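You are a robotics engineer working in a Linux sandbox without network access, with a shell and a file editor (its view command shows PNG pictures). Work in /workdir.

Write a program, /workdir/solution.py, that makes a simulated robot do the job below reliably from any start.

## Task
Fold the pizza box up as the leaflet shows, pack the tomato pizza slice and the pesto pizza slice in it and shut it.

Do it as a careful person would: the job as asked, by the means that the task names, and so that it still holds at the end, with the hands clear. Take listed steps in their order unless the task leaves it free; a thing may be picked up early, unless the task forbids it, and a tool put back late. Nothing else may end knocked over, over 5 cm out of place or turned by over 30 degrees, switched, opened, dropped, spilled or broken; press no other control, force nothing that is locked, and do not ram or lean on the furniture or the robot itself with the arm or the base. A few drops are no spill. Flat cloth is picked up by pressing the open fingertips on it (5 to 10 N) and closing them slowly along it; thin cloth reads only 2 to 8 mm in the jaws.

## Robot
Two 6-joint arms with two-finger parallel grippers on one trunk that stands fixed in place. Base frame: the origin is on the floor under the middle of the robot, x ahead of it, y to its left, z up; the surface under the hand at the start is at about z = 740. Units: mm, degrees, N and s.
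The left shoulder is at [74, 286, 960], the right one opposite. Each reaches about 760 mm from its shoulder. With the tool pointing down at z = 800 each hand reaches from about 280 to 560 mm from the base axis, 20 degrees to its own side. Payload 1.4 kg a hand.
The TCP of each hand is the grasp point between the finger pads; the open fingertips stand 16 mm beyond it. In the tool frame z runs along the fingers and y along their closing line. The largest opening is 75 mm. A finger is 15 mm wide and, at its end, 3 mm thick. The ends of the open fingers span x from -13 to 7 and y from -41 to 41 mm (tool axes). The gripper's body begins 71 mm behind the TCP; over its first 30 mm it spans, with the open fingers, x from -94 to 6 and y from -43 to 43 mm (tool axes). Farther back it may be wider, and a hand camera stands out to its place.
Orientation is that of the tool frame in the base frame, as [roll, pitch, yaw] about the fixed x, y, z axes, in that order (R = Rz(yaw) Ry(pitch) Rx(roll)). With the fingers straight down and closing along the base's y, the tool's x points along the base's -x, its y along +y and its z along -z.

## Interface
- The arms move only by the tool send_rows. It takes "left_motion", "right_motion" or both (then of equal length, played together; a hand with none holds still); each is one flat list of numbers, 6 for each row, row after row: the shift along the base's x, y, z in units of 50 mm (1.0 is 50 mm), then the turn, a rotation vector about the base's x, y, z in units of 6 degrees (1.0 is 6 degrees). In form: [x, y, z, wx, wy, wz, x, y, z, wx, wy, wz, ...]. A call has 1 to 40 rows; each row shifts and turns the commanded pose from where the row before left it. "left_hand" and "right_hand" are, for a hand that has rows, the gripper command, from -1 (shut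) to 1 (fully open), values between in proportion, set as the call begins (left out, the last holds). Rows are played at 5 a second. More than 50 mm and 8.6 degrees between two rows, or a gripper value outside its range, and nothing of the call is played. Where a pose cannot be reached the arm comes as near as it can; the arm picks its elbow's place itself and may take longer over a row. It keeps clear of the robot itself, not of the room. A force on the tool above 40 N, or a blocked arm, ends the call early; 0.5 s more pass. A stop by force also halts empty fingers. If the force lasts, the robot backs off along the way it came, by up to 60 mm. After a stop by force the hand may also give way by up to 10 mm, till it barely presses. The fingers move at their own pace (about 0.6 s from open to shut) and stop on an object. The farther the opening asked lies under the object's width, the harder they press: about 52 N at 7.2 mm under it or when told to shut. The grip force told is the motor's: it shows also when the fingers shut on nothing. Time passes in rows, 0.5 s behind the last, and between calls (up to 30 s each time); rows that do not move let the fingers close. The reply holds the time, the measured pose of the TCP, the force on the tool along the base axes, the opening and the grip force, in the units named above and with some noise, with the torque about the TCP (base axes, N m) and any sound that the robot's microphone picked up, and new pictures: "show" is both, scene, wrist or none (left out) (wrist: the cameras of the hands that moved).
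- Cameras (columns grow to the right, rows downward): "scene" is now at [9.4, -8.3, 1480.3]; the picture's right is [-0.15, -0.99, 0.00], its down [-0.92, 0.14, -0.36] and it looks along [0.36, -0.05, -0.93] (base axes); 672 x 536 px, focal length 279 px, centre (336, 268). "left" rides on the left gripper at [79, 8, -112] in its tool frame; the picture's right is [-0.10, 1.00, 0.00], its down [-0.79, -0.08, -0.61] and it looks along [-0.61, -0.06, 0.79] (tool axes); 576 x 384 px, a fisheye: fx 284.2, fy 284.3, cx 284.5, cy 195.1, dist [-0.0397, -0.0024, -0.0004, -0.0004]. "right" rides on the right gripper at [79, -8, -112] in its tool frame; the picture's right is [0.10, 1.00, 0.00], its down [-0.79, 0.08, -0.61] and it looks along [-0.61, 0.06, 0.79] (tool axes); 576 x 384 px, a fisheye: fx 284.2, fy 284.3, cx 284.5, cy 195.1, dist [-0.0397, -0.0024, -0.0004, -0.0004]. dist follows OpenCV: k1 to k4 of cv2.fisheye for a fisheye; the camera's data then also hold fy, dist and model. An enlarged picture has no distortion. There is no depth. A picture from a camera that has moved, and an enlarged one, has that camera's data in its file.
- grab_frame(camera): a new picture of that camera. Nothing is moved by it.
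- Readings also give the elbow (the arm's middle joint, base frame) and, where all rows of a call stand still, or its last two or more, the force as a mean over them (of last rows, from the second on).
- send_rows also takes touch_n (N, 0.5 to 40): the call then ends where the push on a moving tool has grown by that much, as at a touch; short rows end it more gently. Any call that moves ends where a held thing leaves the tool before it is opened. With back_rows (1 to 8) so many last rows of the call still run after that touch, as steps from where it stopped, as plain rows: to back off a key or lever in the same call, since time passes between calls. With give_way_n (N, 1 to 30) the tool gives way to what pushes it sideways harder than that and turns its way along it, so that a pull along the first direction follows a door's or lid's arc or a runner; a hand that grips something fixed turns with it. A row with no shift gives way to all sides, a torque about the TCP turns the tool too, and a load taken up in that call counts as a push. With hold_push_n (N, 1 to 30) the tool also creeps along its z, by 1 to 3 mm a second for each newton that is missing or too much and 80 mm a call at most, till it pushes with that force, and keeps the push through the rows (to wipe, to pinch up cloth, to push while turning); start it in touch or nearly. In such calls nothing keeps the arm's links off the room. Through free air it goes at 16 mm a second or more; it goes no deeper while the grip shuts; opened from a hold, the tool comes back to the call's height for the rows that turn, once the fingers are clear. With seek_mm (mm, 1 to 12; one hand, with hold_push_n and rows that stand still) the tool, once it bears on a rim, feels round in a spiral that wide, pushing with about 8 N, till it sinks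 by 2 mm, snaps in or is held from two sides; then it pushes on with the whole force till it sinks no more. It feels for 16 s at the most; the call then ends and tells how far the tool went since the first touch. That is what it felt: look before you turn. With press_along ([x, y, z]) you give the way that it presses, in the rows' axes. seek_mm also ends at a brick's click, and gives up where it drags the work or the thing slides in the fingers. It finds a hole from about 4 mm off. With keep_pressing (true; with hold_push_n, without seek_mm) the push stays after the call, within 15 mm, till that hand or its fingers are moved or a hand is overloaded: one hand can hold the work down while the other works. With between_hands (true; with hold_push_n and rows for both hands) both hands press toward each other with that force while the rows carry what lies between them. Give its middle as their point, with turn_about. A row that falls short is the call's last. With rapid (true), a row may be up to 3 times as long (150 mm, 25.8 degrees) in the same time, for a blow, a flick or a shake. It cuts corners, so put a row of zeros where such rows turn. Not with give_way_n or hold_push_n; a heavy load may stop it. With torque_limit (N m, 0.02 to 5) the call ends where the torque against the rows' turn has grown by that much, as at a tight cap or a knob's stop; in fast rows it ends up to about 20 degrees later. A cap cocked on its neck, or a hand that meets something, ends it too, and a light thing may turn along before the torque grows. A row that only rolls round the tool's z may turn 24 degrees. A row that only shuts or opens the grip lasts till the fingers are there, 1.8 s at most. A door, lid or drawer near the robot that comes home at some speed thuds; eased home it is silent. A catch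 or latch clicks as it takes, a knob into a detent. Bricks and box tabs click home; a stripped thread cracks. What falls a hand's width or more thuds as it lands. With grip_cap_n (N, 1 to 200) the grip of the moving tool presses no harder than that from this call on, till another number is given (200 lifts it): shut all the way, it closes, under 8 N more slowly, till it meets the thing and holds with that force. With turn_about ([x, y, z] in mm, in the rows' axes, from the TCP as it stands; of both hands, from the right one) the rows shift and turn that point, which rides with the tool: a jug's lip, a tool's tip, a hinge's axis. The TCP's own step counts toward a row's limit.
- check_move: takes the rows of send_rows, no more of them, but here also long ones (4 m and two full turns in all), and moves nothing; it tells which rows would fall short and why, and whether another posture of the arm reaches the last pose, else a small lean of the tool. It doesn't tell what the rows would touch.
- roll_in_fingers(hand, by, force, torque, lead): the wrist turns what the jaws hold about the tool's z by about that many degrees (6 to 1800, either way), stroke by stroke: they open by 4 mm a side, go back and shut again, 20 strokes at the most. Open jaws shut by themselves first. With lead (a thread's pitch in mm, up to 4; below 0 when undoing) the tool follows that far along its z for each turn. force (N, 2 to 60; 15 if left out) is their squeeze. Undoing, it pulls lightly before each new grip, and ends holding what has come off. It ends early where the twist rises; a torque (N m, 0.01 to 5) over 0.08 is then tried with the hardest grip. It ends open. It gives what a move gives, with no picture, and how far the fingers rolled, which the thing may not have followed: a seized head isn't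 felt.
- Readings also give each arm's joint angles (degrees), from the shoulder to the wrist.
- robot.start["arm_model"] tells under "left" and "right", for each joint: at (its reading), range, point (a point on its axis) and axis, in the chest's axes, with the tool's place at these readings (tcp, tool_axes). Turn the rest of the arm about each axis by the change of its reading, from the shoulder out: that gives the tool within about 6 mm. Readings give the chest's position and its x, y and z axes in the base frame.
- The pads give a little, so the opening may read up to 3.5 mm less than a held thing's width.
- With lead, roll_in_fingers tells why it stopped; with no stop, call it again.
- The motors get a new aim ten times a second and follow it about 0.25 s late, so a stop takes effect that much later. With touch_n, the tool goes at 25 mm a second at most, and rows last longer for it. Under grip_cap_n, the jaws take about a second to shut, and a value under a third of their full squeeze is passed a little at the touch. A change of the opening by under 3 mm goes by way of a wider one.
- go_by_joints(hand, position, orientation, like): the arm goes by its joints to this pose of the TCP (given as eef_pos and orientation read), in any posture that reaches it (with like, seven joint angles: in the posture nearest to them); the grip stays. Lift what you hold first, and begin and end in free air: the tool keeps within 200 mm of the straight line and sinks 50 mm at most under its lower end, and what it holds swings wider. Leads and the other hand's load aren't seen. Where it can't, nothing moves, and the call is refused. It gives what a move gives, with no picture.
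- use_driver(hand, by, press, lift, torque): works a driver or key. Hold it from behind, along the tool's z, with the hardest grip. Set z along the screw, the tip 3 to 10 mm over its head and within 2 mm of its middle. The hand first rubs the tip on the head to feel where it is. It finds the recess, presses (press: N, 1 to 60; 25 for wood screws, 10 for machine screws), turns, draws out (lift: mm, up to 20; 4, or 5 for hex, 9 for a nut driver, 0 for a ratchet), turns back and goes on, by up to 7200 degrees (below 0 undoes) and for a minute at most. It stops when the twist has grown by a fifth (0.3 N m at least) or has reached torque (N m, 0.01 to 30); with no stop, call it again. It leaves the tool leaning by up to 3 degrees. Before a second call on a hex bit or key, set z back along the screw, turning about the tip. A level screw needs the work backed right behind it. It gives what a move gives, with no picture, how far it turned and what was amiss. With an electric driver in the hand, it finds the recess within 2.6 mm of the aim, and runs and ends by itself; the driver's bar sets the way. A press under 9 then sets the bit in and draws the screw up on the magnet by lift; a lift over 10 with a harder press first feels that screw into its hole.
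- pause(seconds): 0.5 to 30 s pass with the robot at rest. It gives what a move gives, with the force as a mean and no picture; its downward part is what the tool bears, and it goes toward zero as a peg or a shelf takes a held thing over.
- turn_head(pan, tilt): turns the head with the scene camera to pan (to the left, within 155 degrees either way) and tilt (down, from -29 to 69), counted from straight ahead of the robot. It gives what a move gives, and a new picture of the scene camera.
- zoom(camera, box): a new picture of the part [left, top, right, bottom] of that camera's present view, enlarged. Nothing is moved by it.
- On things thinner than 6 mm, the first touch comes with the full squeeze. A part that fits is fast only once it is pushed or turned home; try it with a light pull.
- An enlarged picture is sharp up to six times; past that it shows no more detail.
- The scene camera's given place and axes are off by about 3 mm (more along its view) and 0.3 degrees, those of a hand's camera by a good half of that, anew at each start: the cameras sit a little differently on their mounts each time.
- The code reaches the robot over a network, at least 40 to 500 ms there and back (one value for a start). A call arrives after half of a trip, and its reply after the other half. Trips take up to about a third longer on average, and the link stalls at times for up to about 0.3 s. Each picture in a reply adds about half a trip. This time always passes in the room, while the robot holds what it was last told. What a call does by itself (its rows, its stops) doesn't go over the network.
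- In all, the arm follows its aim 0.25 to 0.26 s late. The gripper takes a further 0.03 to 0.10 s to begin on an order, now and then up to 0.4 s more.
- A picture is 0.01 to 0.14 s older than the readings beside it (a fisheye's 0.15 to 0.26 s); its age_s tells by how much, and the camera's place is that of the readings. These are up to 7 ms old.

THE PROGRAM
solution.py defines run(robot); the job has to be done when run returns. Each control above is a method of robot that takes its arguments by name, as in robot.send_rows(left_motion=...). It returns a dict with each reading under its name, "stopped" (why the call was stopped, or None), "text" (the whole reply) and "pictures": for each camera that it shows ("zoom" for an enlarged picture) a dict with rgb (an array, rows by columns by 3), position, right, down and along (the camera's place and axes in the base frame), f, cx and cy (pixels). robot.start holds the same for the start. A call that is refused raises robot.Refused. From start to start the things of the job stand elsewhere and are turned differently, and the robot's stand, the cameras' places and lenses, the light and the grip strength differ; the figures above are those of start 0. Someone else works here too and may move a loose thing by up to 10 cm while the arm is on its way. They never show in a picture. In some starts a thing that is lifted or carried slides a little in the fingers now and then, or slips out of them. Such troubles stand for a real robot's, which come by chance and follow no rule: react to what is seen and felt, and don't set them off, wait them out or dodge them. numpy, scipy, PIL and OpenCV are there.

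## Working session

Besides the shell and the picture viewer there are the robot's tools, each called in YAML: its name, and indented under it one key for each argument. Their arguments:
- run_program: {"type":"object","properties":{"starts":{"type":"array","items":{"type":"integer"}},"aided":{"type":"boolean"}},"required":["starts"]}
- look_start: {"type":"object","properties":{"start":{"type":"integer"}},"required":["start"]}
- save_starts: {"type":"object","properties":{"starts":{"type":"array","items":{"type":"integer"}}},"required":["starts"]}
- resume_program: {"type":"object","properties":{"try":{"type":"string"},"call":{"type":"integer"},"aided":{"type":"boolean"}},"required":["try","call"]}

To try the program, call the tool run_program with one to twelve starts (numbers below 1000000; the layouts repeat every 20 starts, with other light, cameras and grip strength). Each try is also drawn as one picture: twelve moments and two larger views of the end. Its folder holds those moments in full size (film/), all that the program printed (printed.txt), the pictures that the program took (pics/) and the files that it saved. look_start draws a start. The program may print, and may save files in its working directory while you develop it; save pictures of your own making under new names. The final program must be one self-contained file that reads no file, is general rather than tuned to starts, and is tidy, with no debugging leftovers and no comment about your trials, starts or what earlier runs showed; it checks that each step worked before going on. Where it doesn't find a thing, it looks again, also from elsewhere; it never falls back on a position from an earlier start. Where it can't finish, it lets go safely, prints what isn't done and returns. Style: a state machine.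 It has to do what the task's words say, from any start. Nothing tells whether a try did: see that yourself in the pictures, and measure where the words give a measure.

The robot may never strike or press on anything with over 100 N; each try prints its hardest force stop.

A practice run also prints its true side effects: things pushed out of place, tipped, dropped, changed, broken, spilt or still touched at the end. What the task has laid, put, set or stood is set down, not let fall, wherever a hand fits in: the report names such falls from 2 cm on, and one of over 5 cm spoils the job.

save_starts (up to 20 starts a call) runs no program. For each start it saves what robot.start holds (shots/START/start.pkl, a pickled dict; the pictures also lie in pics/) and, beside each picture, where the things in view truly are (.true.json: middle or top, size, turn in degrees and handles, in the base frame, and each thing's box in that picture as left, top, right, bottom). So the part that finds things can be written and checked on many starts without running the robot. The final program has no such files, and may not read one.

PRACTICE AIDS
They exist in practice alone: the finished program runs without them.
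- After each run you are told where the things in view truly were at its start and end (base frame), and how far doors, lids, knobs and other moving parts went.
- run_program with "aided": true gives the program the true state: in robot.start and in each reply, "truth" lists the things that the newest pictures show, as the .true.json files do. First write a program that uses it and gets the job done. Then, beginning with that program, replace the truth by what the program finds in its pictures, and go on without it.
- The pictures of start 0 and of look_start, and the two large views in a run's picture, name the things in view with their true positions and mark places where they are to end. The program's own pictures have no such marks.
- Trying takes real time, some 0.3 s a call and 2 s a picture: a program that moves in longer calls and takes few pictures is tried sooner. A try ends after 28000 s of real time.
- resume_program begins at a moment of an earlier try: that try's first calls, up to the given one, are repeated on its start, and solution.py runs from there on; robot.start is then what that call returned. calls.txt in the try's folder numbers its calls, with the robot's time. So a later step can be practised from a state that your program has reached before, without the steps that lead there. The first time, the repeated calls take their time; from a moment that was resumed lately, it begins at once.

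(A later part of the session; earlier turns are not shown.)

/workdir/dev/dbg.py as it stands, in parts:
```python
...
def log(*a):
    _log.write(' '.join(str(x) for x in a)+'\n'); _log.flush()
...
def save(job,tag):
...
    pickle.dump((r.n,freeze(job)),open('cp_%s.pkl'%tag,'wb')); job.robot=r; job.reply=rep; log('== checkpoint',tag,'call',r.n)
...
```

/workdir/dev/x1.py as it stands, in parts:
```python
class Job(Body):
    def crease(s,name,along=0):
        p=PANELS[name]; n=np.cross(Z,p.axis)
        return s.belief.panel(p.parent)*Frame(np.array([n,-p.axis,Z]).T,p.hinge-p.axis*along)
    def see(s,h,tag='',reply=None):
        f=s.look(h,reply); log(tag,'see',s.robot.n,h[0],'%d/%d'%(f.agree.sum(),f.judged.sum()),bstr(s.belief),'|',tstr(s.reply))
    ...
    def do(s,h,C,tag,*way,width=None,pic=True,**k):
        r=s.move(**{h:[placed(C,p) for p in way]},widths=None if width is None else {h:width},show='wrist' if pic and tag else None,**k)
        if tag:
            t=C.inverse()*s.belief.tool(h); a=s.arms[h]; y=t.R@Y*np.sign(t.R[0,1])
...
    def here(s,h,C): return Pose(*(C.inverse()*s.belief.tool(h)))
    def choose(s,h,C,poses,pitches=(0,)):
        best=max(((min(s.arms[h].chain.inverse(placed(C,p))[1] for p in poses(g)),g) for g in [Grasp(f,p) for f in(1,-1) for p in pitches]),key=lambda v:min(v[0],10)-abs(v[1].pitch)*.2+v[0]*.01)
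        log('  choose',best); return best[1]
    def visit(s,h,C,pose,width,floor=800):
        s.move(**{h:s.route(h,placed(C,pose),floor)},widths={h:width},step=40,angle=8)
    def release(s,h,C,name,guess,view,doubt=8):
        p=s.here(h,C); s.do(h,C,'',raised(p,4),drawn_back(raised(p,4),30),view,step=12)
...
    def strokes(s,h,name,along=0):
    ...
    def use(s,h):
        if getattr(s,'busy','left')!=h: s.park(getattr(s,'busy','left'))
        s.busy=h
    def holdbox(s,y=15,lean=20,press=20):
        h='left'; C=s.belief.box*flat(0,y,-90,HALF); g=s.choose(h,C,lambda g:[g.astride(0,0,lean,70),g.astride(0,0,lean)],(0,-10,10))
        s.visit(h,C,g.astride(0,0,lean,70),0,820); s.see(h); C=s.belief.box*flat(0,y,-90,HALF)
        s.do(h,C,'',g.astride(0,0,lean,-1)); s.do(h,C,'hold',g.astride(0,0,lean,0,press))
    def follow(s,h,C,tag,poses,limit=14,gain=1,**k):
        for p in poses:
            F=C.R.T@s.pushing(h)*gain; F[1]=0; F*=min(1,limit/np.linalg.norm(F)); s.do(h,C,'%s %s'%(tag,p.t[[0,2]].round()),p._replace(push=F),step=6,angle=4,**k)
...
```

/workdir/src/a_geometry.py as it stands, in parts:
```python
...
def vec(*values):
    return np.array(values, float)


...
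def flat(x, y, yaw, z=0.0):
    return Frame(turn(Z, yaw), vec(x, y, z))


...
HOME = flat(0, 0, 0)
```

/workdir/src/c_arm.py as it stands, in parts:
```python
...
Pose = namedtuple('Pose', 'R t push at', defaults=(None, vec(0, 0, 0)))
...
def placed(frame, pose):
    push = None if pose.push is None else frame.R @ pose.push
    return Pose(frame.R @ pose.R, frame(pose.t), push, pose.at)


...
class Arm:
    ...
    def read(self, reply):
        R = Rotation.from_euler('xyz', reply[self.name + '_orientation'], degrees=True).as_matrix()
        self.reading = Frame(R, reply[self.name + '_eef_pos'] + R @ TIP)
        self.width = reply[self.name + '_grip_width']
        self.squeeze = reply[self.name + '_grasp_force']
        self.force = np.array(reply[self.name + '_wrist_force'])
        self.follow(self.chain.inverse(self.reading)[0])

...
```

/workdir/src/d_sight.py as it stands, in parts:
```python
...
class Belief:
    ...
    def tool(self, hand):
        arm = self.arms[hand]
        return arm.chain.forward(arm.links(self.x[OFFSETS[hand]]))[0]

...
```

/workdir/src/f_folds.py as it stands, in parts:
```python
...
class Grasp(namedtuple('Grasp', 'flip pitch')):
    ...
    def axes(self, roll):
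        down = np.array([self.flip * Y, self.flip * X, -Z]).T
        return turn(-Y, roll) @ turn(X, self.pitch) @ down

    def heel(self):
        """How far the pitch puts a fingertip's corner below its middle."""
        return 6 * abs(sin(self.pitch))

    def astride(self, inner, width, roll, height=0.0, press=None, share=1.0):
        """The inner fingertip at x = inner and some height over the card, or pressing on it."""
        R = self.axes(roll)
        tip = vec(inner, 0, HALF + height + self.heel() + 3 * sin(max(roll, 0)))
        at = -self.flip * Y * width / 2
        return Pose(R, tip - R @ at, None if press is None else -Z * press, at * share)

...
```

```bash
cd /workdir; cat dev/x1.py dev/y1.py; cat dev/dbg.py; cat mk.py L
```

```text
class Job(Body):
    def crease(s,name,along=0):
        p=PANELS[name]; n=np.cross(Z,p.axis)
        return s.belief.panel(p.parent)*Frame(np.array([n,-p.axis,Z]).T,p.hinge-p.axis*along)
    def see(s,h,tag='',reply=None):
        f=s.look(h,reply); log(tag,'see',s.robot.n,h[0],'%d/%d'%(f.agree.sum(),f.judged.sum()),bstr(s.belief),'|',tstr(s.reply))
    def cheat(s):
        for n,a in tangles(s.reply).items(): s.belief.expect(n,a,2)
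    def do(s,h,C,tag,*way,width=None,pic=True,**k):
        r=s.move(**{h:[placed(C,p) for p in way]},widths=None if width is None else {h:width},show='wrist' if pic and tag else None,**k)
        if tag:
            t=C.inverse()*s.belief.tool(h); a=s.arms[h]; y=t.R@Y*np.sign(t.R[0,1])
            log('  ',tag,s.robot.n,'in',t.t-y*a.width/2,'w',a.width,'g',a.squeeze,'roll %.0f'%bearing(y[0],y[2]),'F',C.R.T@s.pushing(h),tstr(r,s.only))
    def here(s,h,C): return Pose(*(C.inverse()*s.belief.tool(h)))
    def choose(s,h,C,poses,pitches=(0,)):
        best=max(((min(s.arms[h].chain.inverse(placed(C,p))[1] for p in poses(g)),g) for g in [Grasp(f,p) for f in(1,-1) for p in pitches]),key=lambda v:min(v[0],10)-abs(v[1].pitch)*.2+v[0]*.01)
        log('  choose',best); return best[1]
    def visit(s,h,C,pose,width,floor=800):
        s.move(**{h:s.route(h,placed(C,pose),floor)},widths={h:width},step=40,angle=8)
    def release(s,h,C,name,guess,view,doubt=8):
        p=s.here(h,C); s.do(h,C,'',raised(p,4),drawn_back(raised(p,4),30),view,step=12)
        s.belief.loosen(PLACE,[10,10,3,0]); s.belief.expect(name,guess,doubt); s.see(h,'after')
    def strokes(s,h,name,along=0):
        s.only=[name] if name!='inner' else ['inner','top','front']; L=LENGTH[name.strip('+-')]; C=s.crease(name,along); d=70-L
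        g=s.choose(h,C,lambda g:[g.astride(-d,75,-3,55),g.astride(-d,75,14),g.astride(-3,36,32)],(0,-10,10,-20,20))
        s.visit(h,C,g.astride(-d,75,-3,55),75,790); s.see(h); C=s.crease(name,along)
        s.do(h,C,'',g.astride(-d,75,-3,8)); s.see(h); C=s.crease(name,along)
        s.do(h,C,'',g.astride(-d,75,-3,-2)); s.do(h,C,'',g.astride(-d,75,-3,0,14,.7))
        s.do(h,C,'shut',g.astride(-d,68,-3,0,14,.8),width=0,cap=8,still=3)
        w=s.arms[h].width; s.do(h,C,'',g.astride(-d,w,-2,0,22))
        s.do(h,C,'roll',g.astride(-d,w,14,0,22,1.2),width=w-10,cap=18)
        s.do(h,C,'',g.astride(-d,75,14,0,5),width=75,still=1)
        s.release(h,C,name,7,g.astride(-20,75,0,45),3); C=s.crease(name,along); w=L+11.5
        s.do(h,C,'',g.astride(-3,w,-2,8),width=w); s.see(h); C=s.crease(name,along)
        s.do(h,C,'',g.astride(-3,w,-2,-2)); s.do(h,C,'',g.astride(-3,w,-2,0,16,.8))
        s.do(h,C,'shut',g.astride(-3,L+1.5,-2,0,18,.9),width=L-9,cap=14,still=3)
        s.do(h,C,'roll',g.astride(-1,L,8,0,20),g.astride(-1,L,20,0,18),g.astride(-1,L,32,0,14),cap=18,angle=4)
        s.do(h,C,'',g.astride(-1,L+14,32,0,3),width=L+14,cap=200)
        s.release(h,C,name,16,g.astride(-20,w,0,45),5)
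    def pinch(s,h,name,along=0,lean=22,end=36):
        s.only=[name]; L=LENGTH[name.strip('+-')]; C=s.crease(name,along); th=s.belief.angle(name)
        def plan(g,th):
            edge=vec(L*cos(th)+1.5*sin(th),L*sin(th)-1.5*cos(th)); depth=min((edge[1]+1.5-3*sin(lean)-g.heel()-1)/cos(lean),22)
            O=edge-depth*vec(sin(lean),cos(lean)); m=90-lean-th; wf=depth*np.tan(np.radians(m))+3/cos(m); return O,wf
        def poses(g):
            O,wf=plan(g,th); p=g.under(O,wf,-lean); return [g.under(O+(8,25),wf+10,-lean),p,placed(swing(0*X,-Y,lean+end),p)]
        g=s.choose(h,C,poses,(0,-10,10,-20,20)); O,wf=plan(g,th); w=wf+10
        s.visit(h,C,g.under(O+(10,14),w,-lean),w,770); s.see(h); C=s.crease(name,along); O,wf=plan(g,s.belief.angle(name)); log('  plan',O,wf)
        s.do(h,C,'under',g.under(O+(7,1),w,-lean),g.under(O+(-1,0),w,-lean),step=8)
        s.do(h,C,'pinch',g.under(O,wf,-lean,-4*Z),width=0,cap=200,still=3)
        p=s.here(h,C); arc=lambda a,F:Pose(*placed(swing(0*X,-Y,a),p)[:2],-Z*F)
        s.do(h,C,'turn',*[arc(a,5) for a in np.linspace(0,lean+end,8)[1:]],angle=5)
        for i in range(getattr(s,'hold',0)): s.take(s.robot.pause(seconds=30))
        s.do(h,C,'back',*[arc(a,5) for a in np.linspace(lean+end,lean+end-35,5)[1:]],angle=5)
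        s.do(h,C,'',s.here(h,C),width=30)
        s.release(h,C,name,63,g.astride(-45,30,0,65))
    def lever(s,h,name,goal,along=0,hold=0):
        s.only=[name]; L=LENGTH[name.strip('+-')]; C=s.crease(name,along); r=L*.65; inner=-L-6
        def at(g,th,press=None,height=0):
            o=vec(r*cos(th)+1.5*sin(th)-inner,r*sin(th)-1.5*cos(th)-3); w=np.linalg.norm(o); return g.astride(inner,w,bearing(*o),height,press,.8),w
        g=s.choose(h,C,lambda g:[g.astride(inner,75,20,40)]+[at(g,t)[0] for t in(90,120,goal)],(0,-10,10,-20,20))
        s.visit(h,C,g.astride(inner,75,20,22),75,795); s.see(h); C=s.crease(name,along)
        s.do(h,C,'',g.astride(inner,75,20,-2)); s.do(h,C,'',g.astride(inner,75,20,0,12))
        ths=np.linspace(20,goal,200); ws=np.array([at(g,t)[1] for t in ths]); n=int((72-ws[-1])/3.4)
        for i,w in enumerate(np.linspace(72,ws[-1],n+1)):
            th=np.interp(-w,-ws,ths); roll=max(20,bearing(*(at(g,th)[0].R@Y*g.flip)[[0,2]])) if th<120 else bearing(*(at(g,th)[0].R@Y*g.flip)[[0,2]])
            s.do(h,C,'lever %d %.0f'%(th,w) if (n-i)%3==0 else '',g.astride(inner,w,roll,0,20,.8),width=w,cap=200)
        if hold: s.take(s.robot.pause(seconds=hold))
        p=s.here(h,C); s.do(h,C,'',Pose(p.R,p.t+Z*6+X*4),Pose(p.R,p.t+Z*20+X*16),width=w+16,step=6); s.do(h,C,'',s.here(h,C),width=60)
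        s.release(h,C,name,goal-60,g.astride(-60,60,0,75),20)
    def drag(s,h,x,y,yaw,spot=(0,30),press=4):
        s.only=None; C=s.belief.box*flat(*spot,0,HALF); D=flat(x,y,yaw,s.belief.x[3])*flat(*spot,0,HALF); C=C*flat(0,0,90); D=D*flat(0,0,90)
        g=s.choose(h,C,lambda g:[g.astride(-37.5,75,0,50),placed(C.inverse()*D,g.astride(-37.5,75,0))])
        s.visit(h,C,g.astride(-37.5,75,0,50),75); s.see(h); C=s.belief.box*flat(*spot,90,HALF)
        s.do(h,C,'',g.astride(-37.5,75,0,-1)); p=g.astride(-37.5,75,0,0,press,0); s.do(h,C,'',p)
        F=unit(D.t-C.t)*press*.45-Z*press; s.do(h,HOME,'',*[placed(between(C,D,f),p)._replace(push=F) for f in np.linspace(0,1,6)[1:]],step=8,angle=2); s.do(h,C,'',s.here(h,C)._replace(push=-Z*press))
        s.belief.x[:3]=x,y,yaw; s.belief.loosen(PLACE,[10,10,3,0]); p=s.here(h,D); s.do(h,D,'',raised(p,4),raised(p,55)); s.see(h,'dragged')
    def park(s,h):
        sg=1 if h=='left' else -1
        s.move(**{h:s.route(h,Pose(turn(Z,sg*20)@np.diag([-1.,1,-1]),vec(270,sg*420,930)),860)},step=45,angle=8,widths={h:75})
    def ear(s,name,hands=HANDS,goal=135,hold=15,press=5):
        sx=1 if name[-1]=='+' else -1; ey=1 if name.startswith('back') else -1; s.only=[name,'side'+name[-1]]
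        frame=lambda:s.belief.box*flat(81.5*sx,83.2*ey,90*ey)
        def at(flip,a,z=21,out=0,push=None): return placed(flat(0,0,a*sx*ey),Pose(np.array([flip*X,-flip*Y,-Z]).T,vec(28,-out*sx*ey,z),push))
        def margin(h,f):
            qs=[s.arms[h].chain.inverse(placed(frame(),p)) for p in[at(f,0,60)]+[at(f,a) for a in np.linspace(0,goal,7)]]
            return min(m for q,m in qs) if np.abs(np.diff([q[5] for q,m in qs])).max()<90 else -99
        opts=sorted(((margin(h,f),h,f) for h in hands for f in(1,-1)),reverse=True); log(name,[(round(m),h,f) for m,h,f in opts]); m,h,f=opts[0]
        if getattr(s,'busy','left')!=h: s.park(getattr(s,'busy','left'))
        s.busy=h; C=frame(); out=17*cos(s.belief.angle('side'+name[-1]))
        s.visit(h,C,at(f,0,55,out),36,810); s.see(h); C=frame()
        s.do(h,C,'',at(f,0,21,out),step=12); s.do(h,C,'pinch',at(f,0,21,0),width=0,cap=200,still=2)
        for a0,a1 in((0,goal/2),(goal/2,goal)): s.do(h,C,'turn',*[at(f,a,push=-Z*press) for a in np.linspace(a0,a1,9)[1:]],angle=8.5)
        if hold: s.take(s.robot.pause(seconds=hold))
        s.do(h,C,'back',*[at(f,a,push=-Z*2) for a in np.linspace(goal,goal-50,6)[1:]],angle=8.5)
        s.do(h,C,'',s.here(h,C),width=24); s.do(h,C,'clear',raised(s.here(h,C),50)); s.cheat(); s.belief.loosen(PLACE,[10,10,3,0]); s.see(h,'after')
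    def use(s,h):
        if getattr(s,'busy','left')!=h: s.park(getattr(s,'busy','left'))
        s.busy=h
    def holdbox(s,y=15,lean=20,press=20):
        h='left'; C=s.belief.box*flat(0,y,-90,HALF); g=s.choose(h,C,lambda g:[g.astride(0,0,lean,70),g.astride(0,0,lean)],(0,-10,10))
        s.visit(h,C,g.astride(0,0,lean,70),0,820); s.see(h); C=s.belief.box*flat(0,y,-90,HALF)
        s.do(h,C,'',g.astride(0,0,lean,-1)); s.do(h,C,'hold',g.astride(0,0,lean,0,press))
    def follow(s,h,C,tag,poses,limit=14,gain=1,**k):
        for p in poses:
            F=C.R.T@s.pushing(h)*gain; F[1]=0; F*=min(1,limit/np.linalg.norm(F)); s.do(h,C,'%s %s'%(tag,p.t[[0,2]].round()),p._replace(push=F),step=6,angle=4,**k)
def begin(robot):
    if CHECKPOINT: return restore(robot)
    j=Job(Spy(robot)); B=j.belief; r=j.robot.grab_frame(camera='scene'); T=truth(r)['box']; B.x[:3]=T['centre'][:2]+[T['yaw']]; B.P[:3,:3]=np.diag([2,2,.5]); return j
def run(robot):
    j=begin(robot)
    try: main(j)
    except Trouble as e:
        log('TROUBLE',e,j.robot.n); pic=j.__dict__.get('picture'); save(j,'fail')
        if pic is not None: pickle.dump(pic.data,open('failpic.pkl','wb'))
def main(j):
    j.use('left'); j.drag('left',345,100,0); j.ear('front ear+'); j.use('right'); save(j,'ears')
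    j.strokes('right','inner'); save(j,'stroked')
    front(j)
def front(j):
    h='right'; j.only=['inner','top','front','side']; C=j.crease('front')
    path=[(84,1,-35),(70,1,-35),(66,14,-35),(58,30,-35),(44,44,-35),(28,54,-35),(12,59,-35),(-3,60,-35),(-14,57,-30),(-22,51,-20),(-27,45,-10),(-28,40,0)]
    P=lambda g,x,z,r:Pose(g.axes(r),vec(x,0,z+g.heel()))
    g=j.choose(h,C,lambda g:[P(g,*p) for p in path]+[P(g,-12,15,0)],(0,-10,10,-20,20))
    j.visit(h,C,P(g,95,30,-35),0,790); j.holdbox(); j.see(h); C=j.crease('front')
    j.do(h,C,'under',P(g,88,2,-35),P(g,72,1,-35),step=8)
    j.follow(h,C,'plough',[P(g,*p) for p in path[1:]]); save(j,'over')
import pickle, base64, io
np.set_printoptions(precision=1,suppress=True,linewidth=200)
_log=open('log.txt','w')
def log(*a):
    _log.write(' '.join(str(x) for x in a)+'\n'); _log.flush()
TN={'right side':'side+','left side':'side-','right front ear':'front ear+','left front ear':'front ear-','right back ear':'back ear+','left back ear':'back ear-','front wall':'front','wall top':'top','inner wall':'inner','back wall':'back','lid':'lid','right lid wing':'wing+','left lid wing':'wing-','lid flap':'flap'}
SH=lambda n:n.replace('front ear','fe').replace('back ear','be')
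def truth(r): return {t['name'].replace('pizza box ','').replace('pizza box','box'):t for t in r.get('truth',[])}
def tangles(r): return {TN[n]:t['now'] for n,t in truth(r).items() if n in TN}
def tstr(r,only=None):
    b=truth(r).get('box')
    return ('T(%d,%d,%d,%d,%d) '%(*b['centre'][:2],b['centre'][2]-741,b['yaw'],b['tilt']) if b else 'T ')+' '.join('%s=%d'%(SH(n),round(a)) for n,a in sorted(tangles(r).items()) if abs(a)>1.5 and (not only or any(o in n for o in only)))
def bstr(B,only=None): return 'B(%.0f,%.0f,%.1f) '%tuple(B.x[:3])+' '.join('%s=%d'%(SH(n),round(B.angle(n))) for n in sorted(CREASES) if abs(B.angle(n))>1.5 and (not only or any(o in n for o in only)))
class Spy:
    """counts calls, logs notes"""
    def __init__(s,robot,n=0): s.r=robot; s.start=robot.start; s.Refused=robot.Refused; s.n=n
    def __getattr__(s,name):
        def call(**k):
            r=getattr(s.r,name)(**k); s.n+=1
            if name!='check_move':
              for l in r['text'].split('\n'):
                if not l.startswith(('time_s','left_','right_','chest','head pan','left joints allow','right joints allow','stops so far')) and name!='zoom': log('  NOTE',s.n,l[:200])
            return r
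        return call
def overlay(B,name,pic,fit=None):
    im=cv2.resize(pic.data['rgb'],None,fx=2,fy=2,interpolation=cv2.INTER_CUBIC); x=B.x if fit is None else fit.x
    idx,own,al,asd,fac,ont=B.outline(name,pic,x)
    if len(idx):
      pts=B.linearise(name,pic,x,idx,own,np.zeros(2))[2]; u=pic.project(B.camera(name,pic,x)[0].inverse()(pts))
      good=set(fit.index[fit.agree]) if fit else set()
      for i,p,o in zip(idx,u,ont): cv2.circle(im,(int(p[0]*2+1),int(p[1]*2+1)),2,(0,0,255) if i in good else (255,0,0) if o else (255,0,255),-1)
    return im
def save(job,tag):
    r=job.robot; job.robot=None; rep=job.__dict__.pop('reply',None); job.__dict__.pop('picture',None)
    pickle.dump((r.n,freeze(job)),open('cp_%s.pkl'%tag,'wb')); job.robot=r; job.reply=rep; log('== checkpoint',tag,'call',r.n)
def freeze(o):
    if isinstance(o,(Frame,Pose)): return ('@',type(o).__name__,[freeze(v) for v in o])
    if isinstance(o,np.ndarray): return ('#',o.tolist())
    if isinstance(o,np.generic): return o.item()
    if isinstance(o,dict): return {k:freeze(v) for k,v in o.items()}
    if isinstance(o,list): return [freeze(v) for v in o]
    if isinstance(o,tuple) and hasattr(o,'_fields'): return ('@',type(o).__name__,[freeze(v) for v in o])
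    if hasattr(o,'__dict__') and type(o).__name__ in globals(): return ('$',type(o).__name__,freeze(o.__dict__))
    return o
def thaw(o):
    if isinstance(o,tuple) and o and isinstance(o[0],str):
        if o[0]=='@': return globals()[o[1]](*[thaw(v) for v in o[2]])
        if o[0]=='#': return np.array(o[1])
        if o[0]=='$':
            c=globals()[o[1]]; r=c.__new__(c); r.__dict__.update(thaw(o[2])); return r
    if isinstance(o,dict): return {k:thaw(v) for k,v in o.items()}
    if isinstance(o,list): return [thaw(v) for v in o]
    return o
def restore(robot):
    n,st=pickle.loads(base64.b64decode(CHECKPOINT)); job=thaw(st); job.robot=Spy(robot,n); job.belief.arms=job.arms; job.reply=robot.start
    return job
import sys,glob,base64,pickle
# mk.py exp [run tag]
s=''.join(open(f).read()+'\n' for f in sorted(glob.glob('src/*.py')))
if sys.argv[1]!='final':
    cp=None
    if len(sys.argv)>2:
        f=glob.glob('runs/%s*/cp_%s.pkl'%(sys.argv[2],sys.argv[3]))[0]; cp=base64.b64encode(open(f,'rb').read()); print(f,'call',pickle.load(open(f,'rb'))[0])
    s+='CHECKPOINT=%r\n'%cp+open('dev/dbg.py').read()+open('dev/x1.py').read()+open('dev/%s.py'%sys.argv[1]).read()
open('solution.py','w').write(s.rstrip()+'\n')
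compile(s,'solution.py','exec')
cat $(ls -d runs/*|tail -1)/log.txt
```

```bash
cd /workdir; ls runs | tail -8; ls runs/002_start6/pics; ./L | tail -30; cat mont.py; nproc; free -g
```

```text
025_start6
026_start6
027_start6
028_start6
029_start6
030_start6
031_start6
032_start6
000_left.json
000_left.png
000_right.json
000_right.png
000_scene.json
000_scene.png
001_zoom.json
001_zoom.png
002_zoom.json
002_zoom.png
003_zoom.json
003_zoom.png
004_zoom.json
004_zoom.png
005_zoom.json
005_zoom.png
006_zoom.json
006_zoom.png
007_zoom.json
007_zoom.png
008_zoom.json
008_zoom.png
009_zoom.json
009_zoom.png
  choose (np.float64(40.91874924758389), Grasp(flip=1, pitch=0))
 see 121 l 189/223 B(383,110,4.0) be+=79 be-=79 fe-=79 side+=72 side-=72 | T(384,108,1,4,0) be+=79 be-=80 fe-=79 side+=73 side-=71
dragged see 127 l 191/220 B(360,104,3.0) be+=80 be-=79 fe-=79 side+=72 side-=73 | T(362,101,0,3,0) be+=79 be-=79 fe-=79 side+=72 side-=71
front ear+ [(3, 'right', 1), (-9, 'left', 1), (-99, 'right', -1), (-99, 'left', -1)]
TROUBLE a pose of the right hand is out of reach 128
== checkpoint fail call 128
import sys
from PIL import Image, ImageDraw
def mont(files,out,cols=2,scale=1.0,label=True):
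    ims=[Image.open(f).convert('RGB') for f in files]
    w=max(i.width for i in ims);h=max(i.height for i in ims)
    w=int(w*scale);h=int(h*scale)
    rows=(len(ims)+cols-1)//cols
    W=Image.new('RGB',(w*cols,h*rows))
    for j,im in enumerate(ims):
        im=im.resize((int(im.width*scale),int(im.height*scale)),Image.LANCZOS)
        if label:
            d=ImageDraw.Draw(im); d.rectangle([0,0,150,12],fill=(0,0,0)); d.text((2,0),files[j].split('/')[-1],fill=(255,255,0))
        W.paste(im,((j%cols)*w,(j//cols)*h))
    W.save(out)
if __name__=='__main__':
    mont(sys.argv[4:],sys.argv[1],int(sys.argv[2]),float(sys.argv[3]))
2
               total        used        free      shared  buff/cache   available
Mem:               3           0           3           0           0           3
Swap:              0           0           0
```

View /workdir/start0/pics/000_scene.png

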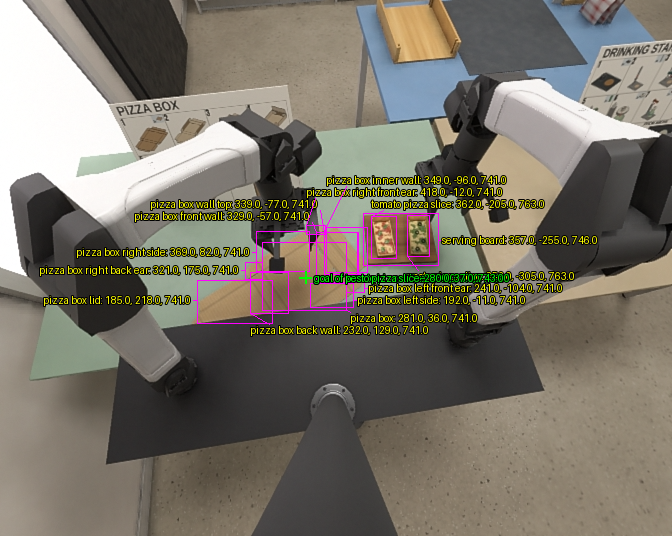

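```bash
cd /workdir; python3 mont.py /tmp/a.png 3 0.7 runs/002_start6/pics/00[1-9]_zoom.png
```

```text
(no output)
```

View /tmp/a.png

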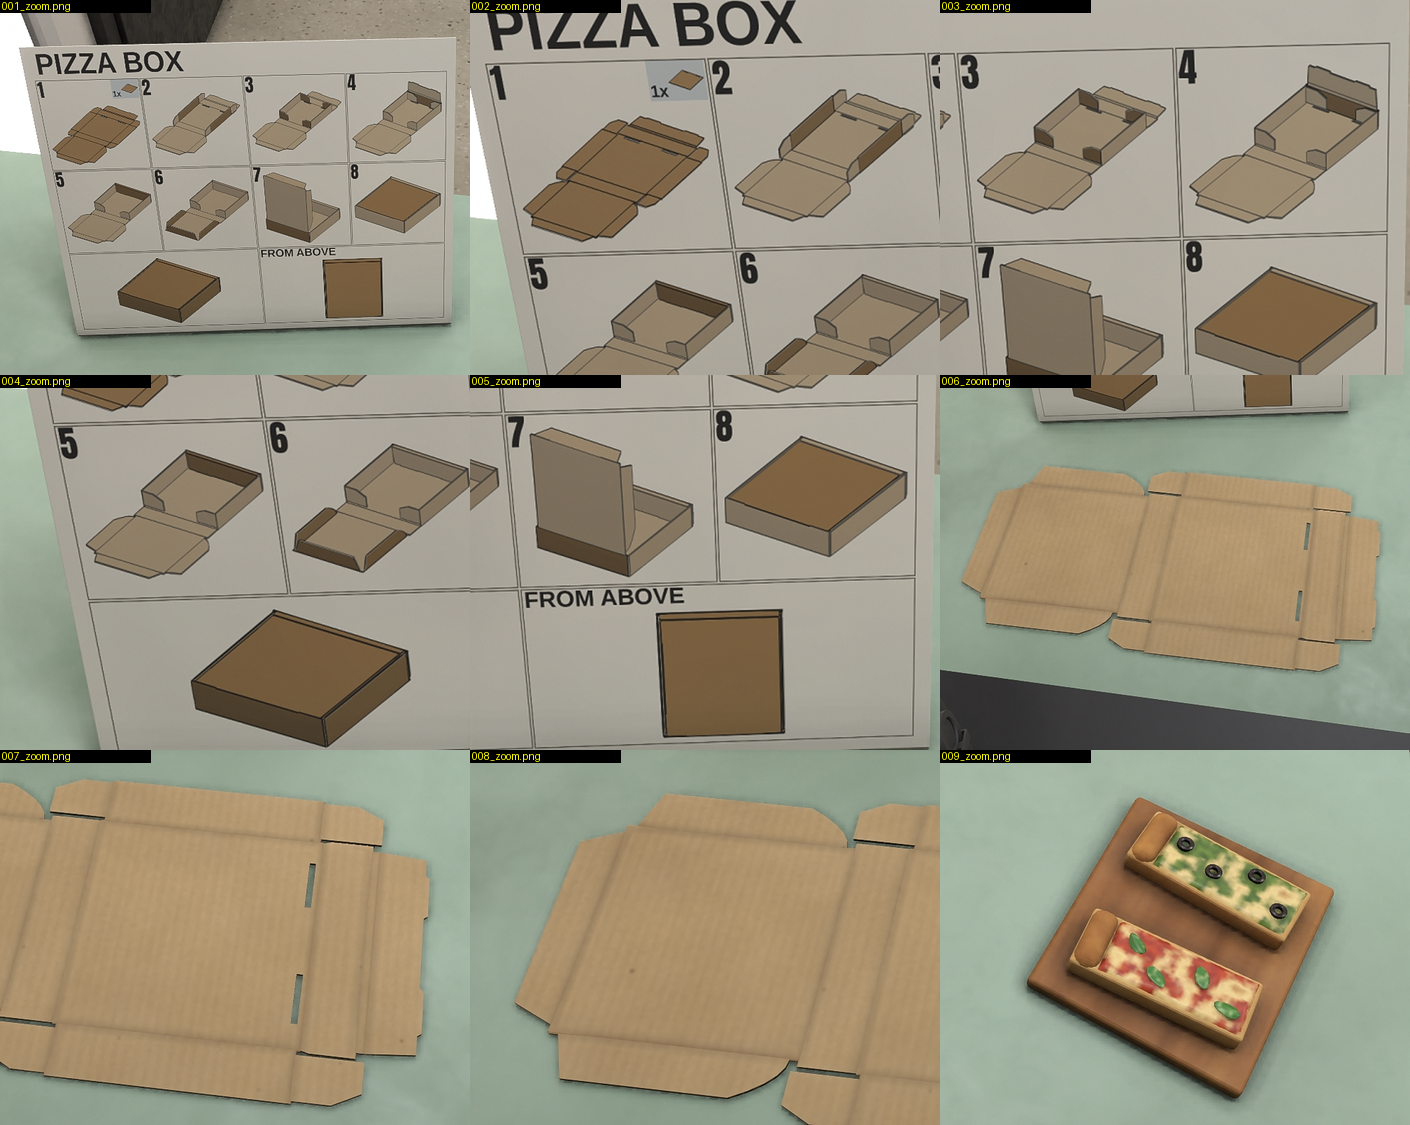

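```bash
cd /workdir; python3 - <<'E'
s=open('dev/x1.py').read()
s=s.replace("step=8,angle=2); s.do(h,C,'',s.here(h,C)._replace(push=-Z*press))","""step=8,angle=2); goal=placed(D,p); add=0*X
        for i in range(3):
            e=(goal.t-s.belief.tool(h).t)*(1,1,0); log('  drag err',e)
            if np.linalg.norm(e)<4: break
            add=add+e; s.do(h,HOME,'',Pose(goal.R,goal.t+add,F),step=8)
        s.do(h,C,'',s.here(h,C)._replace(push=-Z*press))""")
open('dev/x1.py','w').write(s)
s=open('dev/y1.py').read()
s=s.replace("345,100,0","340,95,0")
open('dev/y1.py','w').write(s)
E
python3 mk.py y1 031 fe-
```

```text
runs/031_start6/cp_fe-.pkl call 119
```

resume_program:
  try: "031_start6"
  call: 119
  aided: true

```text
start 6: the program ran to its end; ended at 601 s after 59 calls; force stops 0; side effects: pizza is still touched; picture: runs/033_start6/film.png
truly, at the start (base frame, mm): pizza box middle [356.0, 120.0, 741.0], turned 1.0 degrees; tomato pizza slice middle [458.0, -245.0, 763.0], turned -113.0 degrees; pizza box inside top [356.0, 122.0, 743.0], turned 1.0 degrees; pesto pizza slice middle [547.0, -290.0, 763.0], turned -120.0 degrees; pizza box lid flap middle [352.0, 421.0, 741.0], turned to 0.0 degrees (shut 90.0, open 0.0); pizza box lid middle [353.0, 326.0, 741.0], turned to 0.0 degrees (shut 90.0, open 0.0); pizza box right lid wing middle [444.0, 330.0, 741.0], turned to 0.0 degrees (shut 90.0, open 0.0); pizza box left lid wing middle [262.0, 327.0, 741.0], turned to 0.0 degrees (shut 90.0, open 0.0); slim beaker middle [400.0, -790.0, 796.0], turned -90.0 degrees; pizza box back wall middle [354.0, 226.0, 741.0], turned to -0.0 degrees (shut 90.0, open 0.0); pizza box right back ear middle [454.0, 226.0, 741.0], turned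 to 0.0 degrees (shut 90.0, open 0.0); beaker ring middle [256.0, -839.0, 748.0], turned -82.0 degrees; pizza box left back ear middle [255.0, 223.0, 741.0], turned to 0.0 degrees (shut 90.0, open 0.0); spacer tube middle [430.0, -900.0, 790.0], turned -90.0 degrees; leaflet middle [656.0, 231.0, 873.0], turned -80.0 degrees; serving board middle [502.0, -267.0, 746.0], turned -116.0 degrees
truly, at the end (base frame, mm): pizza box middle [373.0, 100.0, 741.0], turned -5.0 degrees; tomato pizza slice middle [458.0, -245.0, 763.0], turned -113.0 degrees; pizza box inside top [373.0, 102.0, 743.0], turned -5.0 degrees; pesto pizza slice middle [547.0, -290.0, 763.0], turned -120.0 degrees; pizza box front wall middle [363.0, -5.0, 741.0], turned to -0.0 degrees (shut 90.0, open 0.0); pizza box right front ear middle [430.0, 6.0, 766.0], turned to 75.6 degrees (shut 90.0, open 0.0); pizza box left front ear middle [299.0, 19.0, 766.0], turned to 79.0 degrees (shut 90.0, open 0.0); pizza box left side middle [286.0, 108.0, 759.0], turned to 70.9 degrees (shut 90.0, open 0.0); pizza box back wall middle [383.0, 205.0, 741.0], turned to 0.1 degrees (shut 90.0, open 0.0); pizza box wall top middle [361.0, -27.0, 742.0], turned to 0.1 degrees (shut 90.0, open 0.0); pizza box left back ear middle [314.0, 193.0, 766.0], turned to 79.3 degrees (shut 90.0, open 0.0); pizza box right side middle [460.0, 92.0, 759.0], turned to 72.8 degrees (shut 90.0, open 0.0); pizza box right back ear middle [448.0, 181.0, 765.0], turned to 79.3 degrees (shut 90.0, open 0.0); pizza box inner wall middle [359.0, -48.0, 742.0], turned to -0.2 degrees (shut 90.0, open 0.0); pizza box lid middle [392.0, 305.0, 742.0], turned to -0.1 degrees (shut 90.0, open 0.0); pizza box left lid wing middle [302.0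, 315.0, 742.0], turned to 0.2 degrees (shut 90.0, open 0.0)
truly, parts that move: pizza box lid flap turns from 90 (shut) to 0 (open) degrees: 0 at the start, 0 to 0 on the way, 0 at the end; pizza box lid turns from 90 (shut) to 0 (open) degrees: 0 at the start, -0.1 to 0.1 on the way, -0.1 at the end; pizza box right lid wing turns from 90 (shut) to 0 (open) degrees: 0 at the start, 0 to 0.2 on the way, 0.1 at the end; pizza box left lid wing turns from 90 (shut) to 0 (open) degrees: 0 at the start, 0 to 0.2 on the way, 0.2 at the end; pizza box back wall turns from 90 (shut) to 0 (open) degrees: -0 at the start, -1 to 0.1 on the way, 0.1 at the end; pizza box right back ear turns from 90 (shut) to 0 (open) degrees: 0 at the start, 0 to 79.4 on the way, 79.3 at the end; pizza box left back ear turns from 90 (shut) to 0 (open) degrees: 0 at the start, 0 to 79.5 on the way, 79.3 at the end; pizza box left front ear turns from 90 (shut) to 0 (open) degrees: 79.3 at the start, 79 to 79.3 on the way, 79 at the end
```

```bash
cd /workdir; ./L
```

```text
  choose (np.float64(40.91874924758389), Grasp(flip=1, pitch=0))
 see 121 l 186/218 B(383,107,4.6) be+=79 be-=79 fe-=80 side+=73 side-=73 | T(384,108,1,4,0) be+=79 be-=80 fe-=79 side+=73 side-=71
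  drag err [1.1 0.1 0. ]
dragged see 127 l 213/233 B(355,99,1.9) be+=79 be-=81 fe-=81 side+=74 side-=73 | T(356,99,0,2,0) be+=79 be-=79 fe-=79 side+=72 side-=71
front ear+ [(7, 'right', 1), (-9, 'left', 1), (-99, 'right', -1), (-99, 'left', -1)]
 see 130 r 160/184 B(355,99,2.0) be+=79 be-=81 fe-=82 side+=75 side-=73 | T(356,99,0,2,0) be+=79 fe-=79 side+=72 side-=71
   pinch 132 in [30.1 -0.1 18.1] w 2.0 g 55.1 roll 52 F [-0.4 -0.   1.1] T(361,99,3,1,1) side+=89
   turn 133 in [  9.1 -32.5  15. ] w 2.0 g 55.3 roll 0 F [-0.   0.2 -2.6] T(360,99,1,1,0) fe+=66 side+=90
   turn 134 in [-20.7 -25.5  14.6] w 2.0 g 55.5 roll 1 F [ 0.8  0.5 -3.1] T(368,106,0,-5,0) fe+=128 side+=90
   back 136 in [  5.4 -28.7  17. ] w 2.0 g 55.7 roll 0 F [ 0.2  0.3 -0.8] T(373,103,1,-5,0) fe+=79 side+=90
   clear 138 in [ -4.7 -29.7  64.5] w 24.0 g 0.1 roll 0 F [ 0.  -0.   1.9] T(373,103,1,-5,0) fe+=76 side+=73
after see 139 r 187/199 B(365,105,-3.7) be+=79 be-=79 front=2 fe+=76 fe-=79 side+=74 side-=72 | T(373,103,1,-5,0) be+=79 be-=79 fe+=76 fe-=79 side+=73 side-=71
== checkpoint ears call 139
  choose (np.float64(17.81135971586258), Grasp(flip=-1, pitch=20))
 see 141 r 146/162 B(362,103,-3.0) be+=80 be-=79 front=2 fe+=77 fe-=79 side+=74 side-=73 | T(373,103,1,-5,0) be+=79 be-=79 fe+=76 fe-=79 side+=73 side-=71
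 see 143 r 90/111 B(362,103,-3.2) be+=80 be-=79 front=2 fe+=76 fe-=79 side+=74 side-=73 | T(373,103,1,-5,0) be+=79 be-=79 fe+=76 fe-=79 side+=73 side-=71
   shut 146 in [-30.9  -4.3   0.5] w 67.9 g 9.5 roll -2 F [  1.8   0.5 -12.7] T(373,101,1,-5,0) fe+=76 fe-=79
   roll 148 in [-31.   -6.6  -1.1] w 64.5 g 9.6 roll 14 F [  3.7   0.4 -17.2] T(373,101,1,-5,0) fe+=76 fe-=79 inner=14 top=15
after see 151 r 126/146 B(362,105,-4.3) be+=80 be-=79 fe+=76 fe-=79 inner=6 side+=74 side-=73 | T(373,101,1,-5,0) be+=79 be-=79 fe+=76 fe-=79 side+=73 side-=71
 see 153 r 99/109 B(364,105,-3.5) be+=79 be-=79 fe+=76 fe-=79 side+=74 side-=73 | T(373,101,1,-5,0) be+=79 be-=79 fe-=79 side+=73 side-=71
   shut 156 in [ 3.3 -4.8 -0.6] w 35.2 g 11.3 roll -1 F [  1.7   0.2 -15.8] T(373,100,1,-5,0) fe-=79
   roll 157 in [ 0.3 -2.3  1.2] w 23.7 g 0.1 roll 30 F [  0.7   0.2 -10.2] T(373,100,1,-5,0) fe-=79
after see 160 r 126/138 B(364,104,-4.6) be+=80 be-=79 fe+=76 fe-=79 inner=16 side+=74 side-=73 | T(373,100,1,-5,0) be+=79 be-=79 fe-=79 side+=73 side-=71
== checkpoint stroked call 160
  choose (17.07002781029854, Grasp(flip=-1, pitch=0))
  choose (np.float64(47.86034683481142), Grasp(flip=-1, pitch=0))
 see 163 l 178/210 B(373,100,-5.5) be+=81 be-=80 fe+=72 fe-=79 inner=5 side+=72 side-=72 | T(373,100,1,-5,0) be+=79 be-=79 fe+=76 fe-=79 side+=73 side-=71
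   hold 165 in [-2.2 -5.8 -1.3] w 0.0 g 39.8 roll 20 F [ -0.7   0.  -18. ] T(373,100,0,-5,0) fe+=76 fe-=79 side+=73 side-=71
 see 166 r 169/196 B(373,100,-5.7) be+=81 be-=80 fe+=72 fe-=79 inner=5 side+=73 side-=72 | T(373,100,0,-5,0) be+=79 be-=79 fe+=76 fe-=79 side+=73 side-=71
   under 167 in [78.3 -1.6  0. ] w 0.0 g 42.3 roll -35 F [-3.8 -0.2 -4.4] T(373,100,0,-5,0) fe+=76 fe-=79 side+=73 side-=71
   plough [70.  1.] 168 in [77.5 -1.1  0.9] w 0.0 g 42.7 roll -35 F [-6.7  0.1 -7.3] T(373,100,0,-5,0) fe+=76 fe-=79 side+=73 side-=71
   plough [66. 14.] 169 in [73.  -3.5  1.5] w 0.0 g 42.5 roll -33 F [-6.9 -0.6 -5.4] T(373,100,0,-5,0) fe+=76 fe-=79 side+=73 side-=71
   plough [58. 30.] 170 in [50.1 -1.3 23.3] w 0.0 g 41.8 roll -36 F [-0.4  0.   0.7] T(373,100,0,-5,0) fe+=76 fe-=79 side+=73 side-=71
   plough [44. 44.] 171 in [43.7  0.  43.9] w 0.0 g 42.8 roll -36 F [ 0.6 -0.1  0.3] T(373,100,0,-5,0) fe+=76 fe-=79 side+=73 side-=71
   plough [28. 54.] 172 in [32.7 -1.4 50.9] w 0.0 g 42.2 roll -35 F [ 0.5 -0.1  0.1] T(373,100,0,-5,0) fe+=76 fe-=79 side+=73 side-=71
   plough [12. 59.] 173 in [15.4  1.3 60.4] w 0.0 g 42.2 roll -35 F [-0.4 -0.1 -1. ] T(373,100,0,-5,0) fe+=76 fe-=79 side+=73 side-=71
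   plough [-3. 60.] 174 in [ 0.5  0.5 59.7] w 0.0 g 42.4 roll -35 F [-0.7 -0.  -0.7] T(373,100,0,-5,0) fe+=76 fe-=79 side+=73 side-=71
   plough [-14.  57.] 175 in [-13.3   1.6  58.6] w 0.0 g 42.3 roll -31 F [-0.4 -0.1 -1.2] T(373,100,0,-5,0) fe+=76 fe-=79 side+=73 side-=71
   plough [-22.  51.] 176 in [-18.8   1.5  49.9] w 0.0 g 42.3 roll -20 F [-0.3 -0.1 -0.7] T(373,100,0,-5,0) fe+=76 fe-=79 side+=73 side-=71
   plough [-27.  45.] 177 in [-26.5   2.7  46.1] w 0.0 g 42.1 roll -11 F [-0.2 -0.1 -1. ] T(373,100,0,-5,0) fe+=76 fe-=79 side+=73 side-=71
   plough [-28.  40.] 178 in [-25.9   2.1  39.8] w 0.0 g 42.4 roll -0 F [-0.1 -0.1 -0.4] T(373,100,0,-5,0) fe+=76 fe-=79 side+=73 side-=71
== checkpoint over call 178
```

```bash
cd /workdir; cat > dev/y1.py <<'E'
def main(j):
    wstroke(j,'right'); save(j,'stroked')
    front(j)
def wstroke(s,h):
    name='inner'; s.only=['inner','top','front w']; L=33.5; C=s.crease(name); d=70-L
    g=s.choose(h,C,lambda g:[g.astride(-d,75,-3,55),g.astride(-d,75,14),g.astride(-d,58,36)],(0,-10,10,-20,20)); along=g.flip*0
    s.visit(h,C,g.astride(-d,75,-3,55),75,790); s.see(h); C=s.crease(name,along)
    s.do(h,C,'',g.astride(-d,75,-3,8)); s.see(h); C=s.crease(name,along)
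    s.do(h,C,'touch',g.astride(-d,75,-3,-2)); s.do(h,C,'press',g.astride(-d,75,-3,0,14,.7))
    s.do(h,C,'shut',g.astride(-d,68,-3,0,14,.8),width=0,cap=8,still=3)
    w=s.arms[h].width; s.do(h,C,'',g.astride(-d,w,-2,0,22))
    s.do(h,C,'roll',g.astride(-d,w,14,0,22,1.2),width=w-10,cap=18)
    s.do(h,C,'roll',g.astride(-d,w-4,25,0,22,1.2),width=w-14,cap=18)
    s.do(h,C,'roll',g.astride(-d,w-9,35,0,22,1.2),width=w-19,cap=18)
    s.do(h,C,'',g.astride(-d,75,35,0,5),width=75,still=1)
    s.release(h,C,name,12,g.astride(-20,75,0,45),20)
def front(j):
    h='right'; j.only=['inner','top','front','side']; C=j.crease('front')
    path=[(84,1,-35),(70,1,-35),(66,14,-35),(58,30,-35),(44,44,-35),(28,54,-35),(12,59,-35),(-3,60,-35),(-14,57,-30),(-22,51,-20),(-27,45,-10),(-28,40,0)]
    P=lambda g,x,z,r:Pose(g.axes(r),vec(x,0,z+g.heel()))
    g=j.choose(h,C,lambda g:[P(g,*p) for p in path]+[P(g,-12,15,0)],(0,-10,10,-20,20))
    j.visit(h,C,P(g,95,30,-35),0,790); j.holdbox(); j.see(h); C=j.crease('front')
    j.do(h,C,'under',P(g,88,2,-35),P(g,72,1,-35),step=8)
    j.follow(h,C,'plough',[P(g,*p) for p in path[1:]]); save(j,'over')
E
python3 mk.py y1 033 ears
```

```text
runs/033_start6/cp_ears.pkl call 139
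```

resume_program:
  try: "033_start6"
  call: 139
  aided: true

```text
start 6: the program ran to its end; ended at 558 s after 12 calls; force stops 0; side effects: pizza front is still touched; picture: runs/034_start6/film.png
truly, at the start (base frame, mm): pizza box middle [356.0, 120.0, 741.0], turned 1.0 degrees; tomato pizza slice middle [458.0, -245.0, 763.0], turned -113.0 degrees; pizza box inside top [356.0, 122.0, 743.0], turned 1.0 degrees; pesto pizza slice middle [547.0, -290.0, 763.0], turned -120.0 degrees; pizza box lid flap middle [352.0, 421.0, 741.0], turned to 0.0 degrees (shut 90.0, open 0.0); pizza box lid middle [353.0, 326.0, 741.0], turned to 0.0 degrees (shut 90.0, open 0.0); pizza box right lid wing middle [444.0, 330.0, 741.0], turned to 0.0 degrees (shut 90.0, open 0.0); pizza box left lid wing middle [262.0, 327.0, 741.0], turned to 0.0 degrees (shut 90.0, open 0.0); slim beaker middle [400.0, -790.0, 796.0], turned -90.0 degrees; pizza box back wall middle [354.0, 226.0, 741.0], turned to -0.0 degrees (shut 90.0, open 0.0); pizza box right back ear middle [454.0, 226.0, 741.0], turned to 0.0 degrees (shut 90.0, open 0.0); beaker ring middle [256.0, -839.0, 748.0], turned -82.0 degrees; pizza box left back ear middle [255.0, 223.0, 741.0], turned to 0.0 degrees (shut 90.0, open 0.0); spacer tube middle [430.0, -900.0, 790.0], turned -90.0 degrees; leaflet middle [656.0, 231.0, 873.0], turned -80.0 degrees; serving board middle [502.0, -267.0, 746.0], turned -116.0 degrees
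truly, at the end (base frame, mm): pizza box middle [373.0, 102.0, 742.0], turned -5.0 degrees; tomato pizza slice middle [458.0, -245.0, 763.0], turned -113.0 degrees; pizza box inside top [373.0, 104.0, 743.0], turned -5.0 degrees; pesto pizza slice middle [547.0, -290.0, 763.0], turned -120.0 degrees; pizza box wall top middle [361.0, -25.0, 742.0], turned to 8.5 degrees (shut 90.0, open 0.0); pizza box inner wall middle [359.0, -46.0, 745.0], turned to -1.0 degrees (shut 90.0, open 0.0); pizza box front wall middle [363.0, -3.0, 741.0], turned to 0.0 degrees (shut 90.0, open 0.0); pizza box left front ear middle [299.0, 21.0, 766.0], turned to 79.0 degrees (shut 90.0, open 0.0); pizza box right front ear middle [431.0, 7.0, 766.0], turned to 75.6 degrees (shut 90.0, open 0.0); pizza box left side middle [286.0, 110.0, 759.0], turned to 70.9 degrees (shut 90.0, open 0.0); pizza box right side middle [460.0, 94.0, 759.0], turned to 72.8 degrees (shut 90.0, open 0.0); pizza box left back ear middle [314.0, 195.0, 766.0], turned to 79.2 degrees (shut 90.0, open 0.0); pizza box right back ear middle [448.0, 183.0, 765.0], turned to 79.2 degrees (shut 90.0, open 0.0); pizza box back wall middle [383.0, 207.0, 742.0], turned to -0.2 degrees (shut 90.0, open 0.0); pizza box left lid wing middle [302.0, 317.0, 742.0], turned to 0.2 degrees (shut 90.0, open 0.0); pizza box lid flap middle [401.0, 402.0, 742.0], turned to 0.0 degrees (shut 90.0, open 0.0)
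truly, parts that move: pizza box lid flap turns from 90 (shut) to 0 (open) degrees: 0 at the start, 0 to 0 on the way, 0 at the end; pizza box lid turns from 90 (shut) to 0 (open) degrees: 0 at the start, -0.1 to 0.1 on the way, -0 at the end; pizza box right lid wing turns from 90 (shut) to 0 (open) degrees: 0 at the start, 0 to 0.2 on the way, 0.2 at the end; pizza box left lid wing turns from 90 (shut) to 0 (open) degrees: 0 at the start, 0 to 0.2 on the way, 0.2 at the end; pizza box back wall turns from 90 (shut) to 0 (open) degrees: -0 at the start, -1 to 0.1 on the way, -0.2 at the end; pizza box right back ear turns from 90 (shut) to 0 (open) degrees: 0 at the start, 0 to 79.4 on the way, 79.2 at the end; pizza box left back ear turns from 90 (shut) to 0 (open) degrees: 0 at the start, 0 to 79.5 on the way, 79.2 at the end; pizza box left front ear turns from 90 (shut) to 0 (open) degrees: 79.3 at the start, 79 to 79.3 on the way, 79 at the end
```

```bash
cd /workdir; ./L
```

```text
  choose (np.float64(0.3070857418747437), Grasp(flip=-1, pitch=20))
 see 141 r 148/162 B(361,102,-3.2) be+=80 be-=79 front=2 fe+=76 fe-=79 side+=74 side-=73 | T(373,103,1,-5,0) be+=79 be-=79 fe+=76 fe-=79 side+=73 side-=71
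 see 143 r 95/114 B(361,104,-3.5) be+=80 be-=79 fe+=76 fe-=79 side+=74 side-=73 | T(373,103,1,-5,0) be+=79 be-=79 fe+=76 fe-=79 side+=73 side-=71
   touch 144 in [-36.4  -1.1   4.2] w 74.9 g 0.1 roll -3 F [-0.5  1.1 -3.3] T(373,103,1,-5,0) 
   press 145 in [-31.4  -5.3  -1.3] w 75.0 g 0.0 roll -2 F [  1.7   0.3 -12.7] T(373,103,1,-5,0) 
   shut 146 in [-30.7  -3.9   0.7] w 68.4 g 9.4 roll -2 F [  1.8   0.5 -12.7] T(373,101,1,-5,0) 
   roll 148 in [-29.3  -5.5  -0.9] w 63.5 g 10.0 roll 14 F [  3.5   0.5 -17.9] T(373,101,1,-5,0) inner=14 top=16
   roll 149 in [-27.6  -5.3  -0.8] w 53.7 g 0.1 roll 25 F [  2.5   0.4 -17.8] T(373,103,1,-5,0) top=8
   roll 150 in [-29.6  -4.7   1. ] w 49.6 g 0.0 roll 35 F [  1.6   0.6 -18.4] T(373,102,1,-5,0) top=8
TROUBLE a pose of the right hand is out of reach 151
== checkpoint fail call 151
```

```bash
cd /workdir; python3 - <<'E'
s=open('dev/y1.py').read()
i=s.index('def front(')
s='''def main(j):
    j.use('left'); j.strokes('left','inner',inner=-6); save(j,'stroked')
    front(j)
'''+s[i:]
s=s.replace("['inner','top','front','side']","None").replace("j.visit(h,C,P(g,95,30,-35),0,790); j.holdbox();","j.holdbox(); j.visit(h,C,P(g,95,30,-35),0,790);")
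open('dev/y1.py','w').write(s)
s=open('dev/x1.py').read()
s=s.replace("def strokes(s,h,name,along=0):","def strokes(s,h,name,along=0,inner=-3):")
s=s.replace("w=L+11.5\n","w=L+8.5-inner; L=L-inner-3; i=inner+3; C=C*flat(i,0,0)\n")
s=s.replace("s.do(h,C,'',g.astride(-3,w,-2,8),width=w); s.see(h); C=s.crease(name,along)","s.do(h,C,'',g.astride(-3,w,-2,8),width=w); s.see(h); C=s.crease(name,along)*flat(i,0,0)")
s=s.replace("['inner','top','front']","['inner','top']")
open('dev/x1.py','w').write(s)
E
python3 mk.py y1 033 ears
```

```text
runs/033_start6/cp_ears.pkl call 139
```

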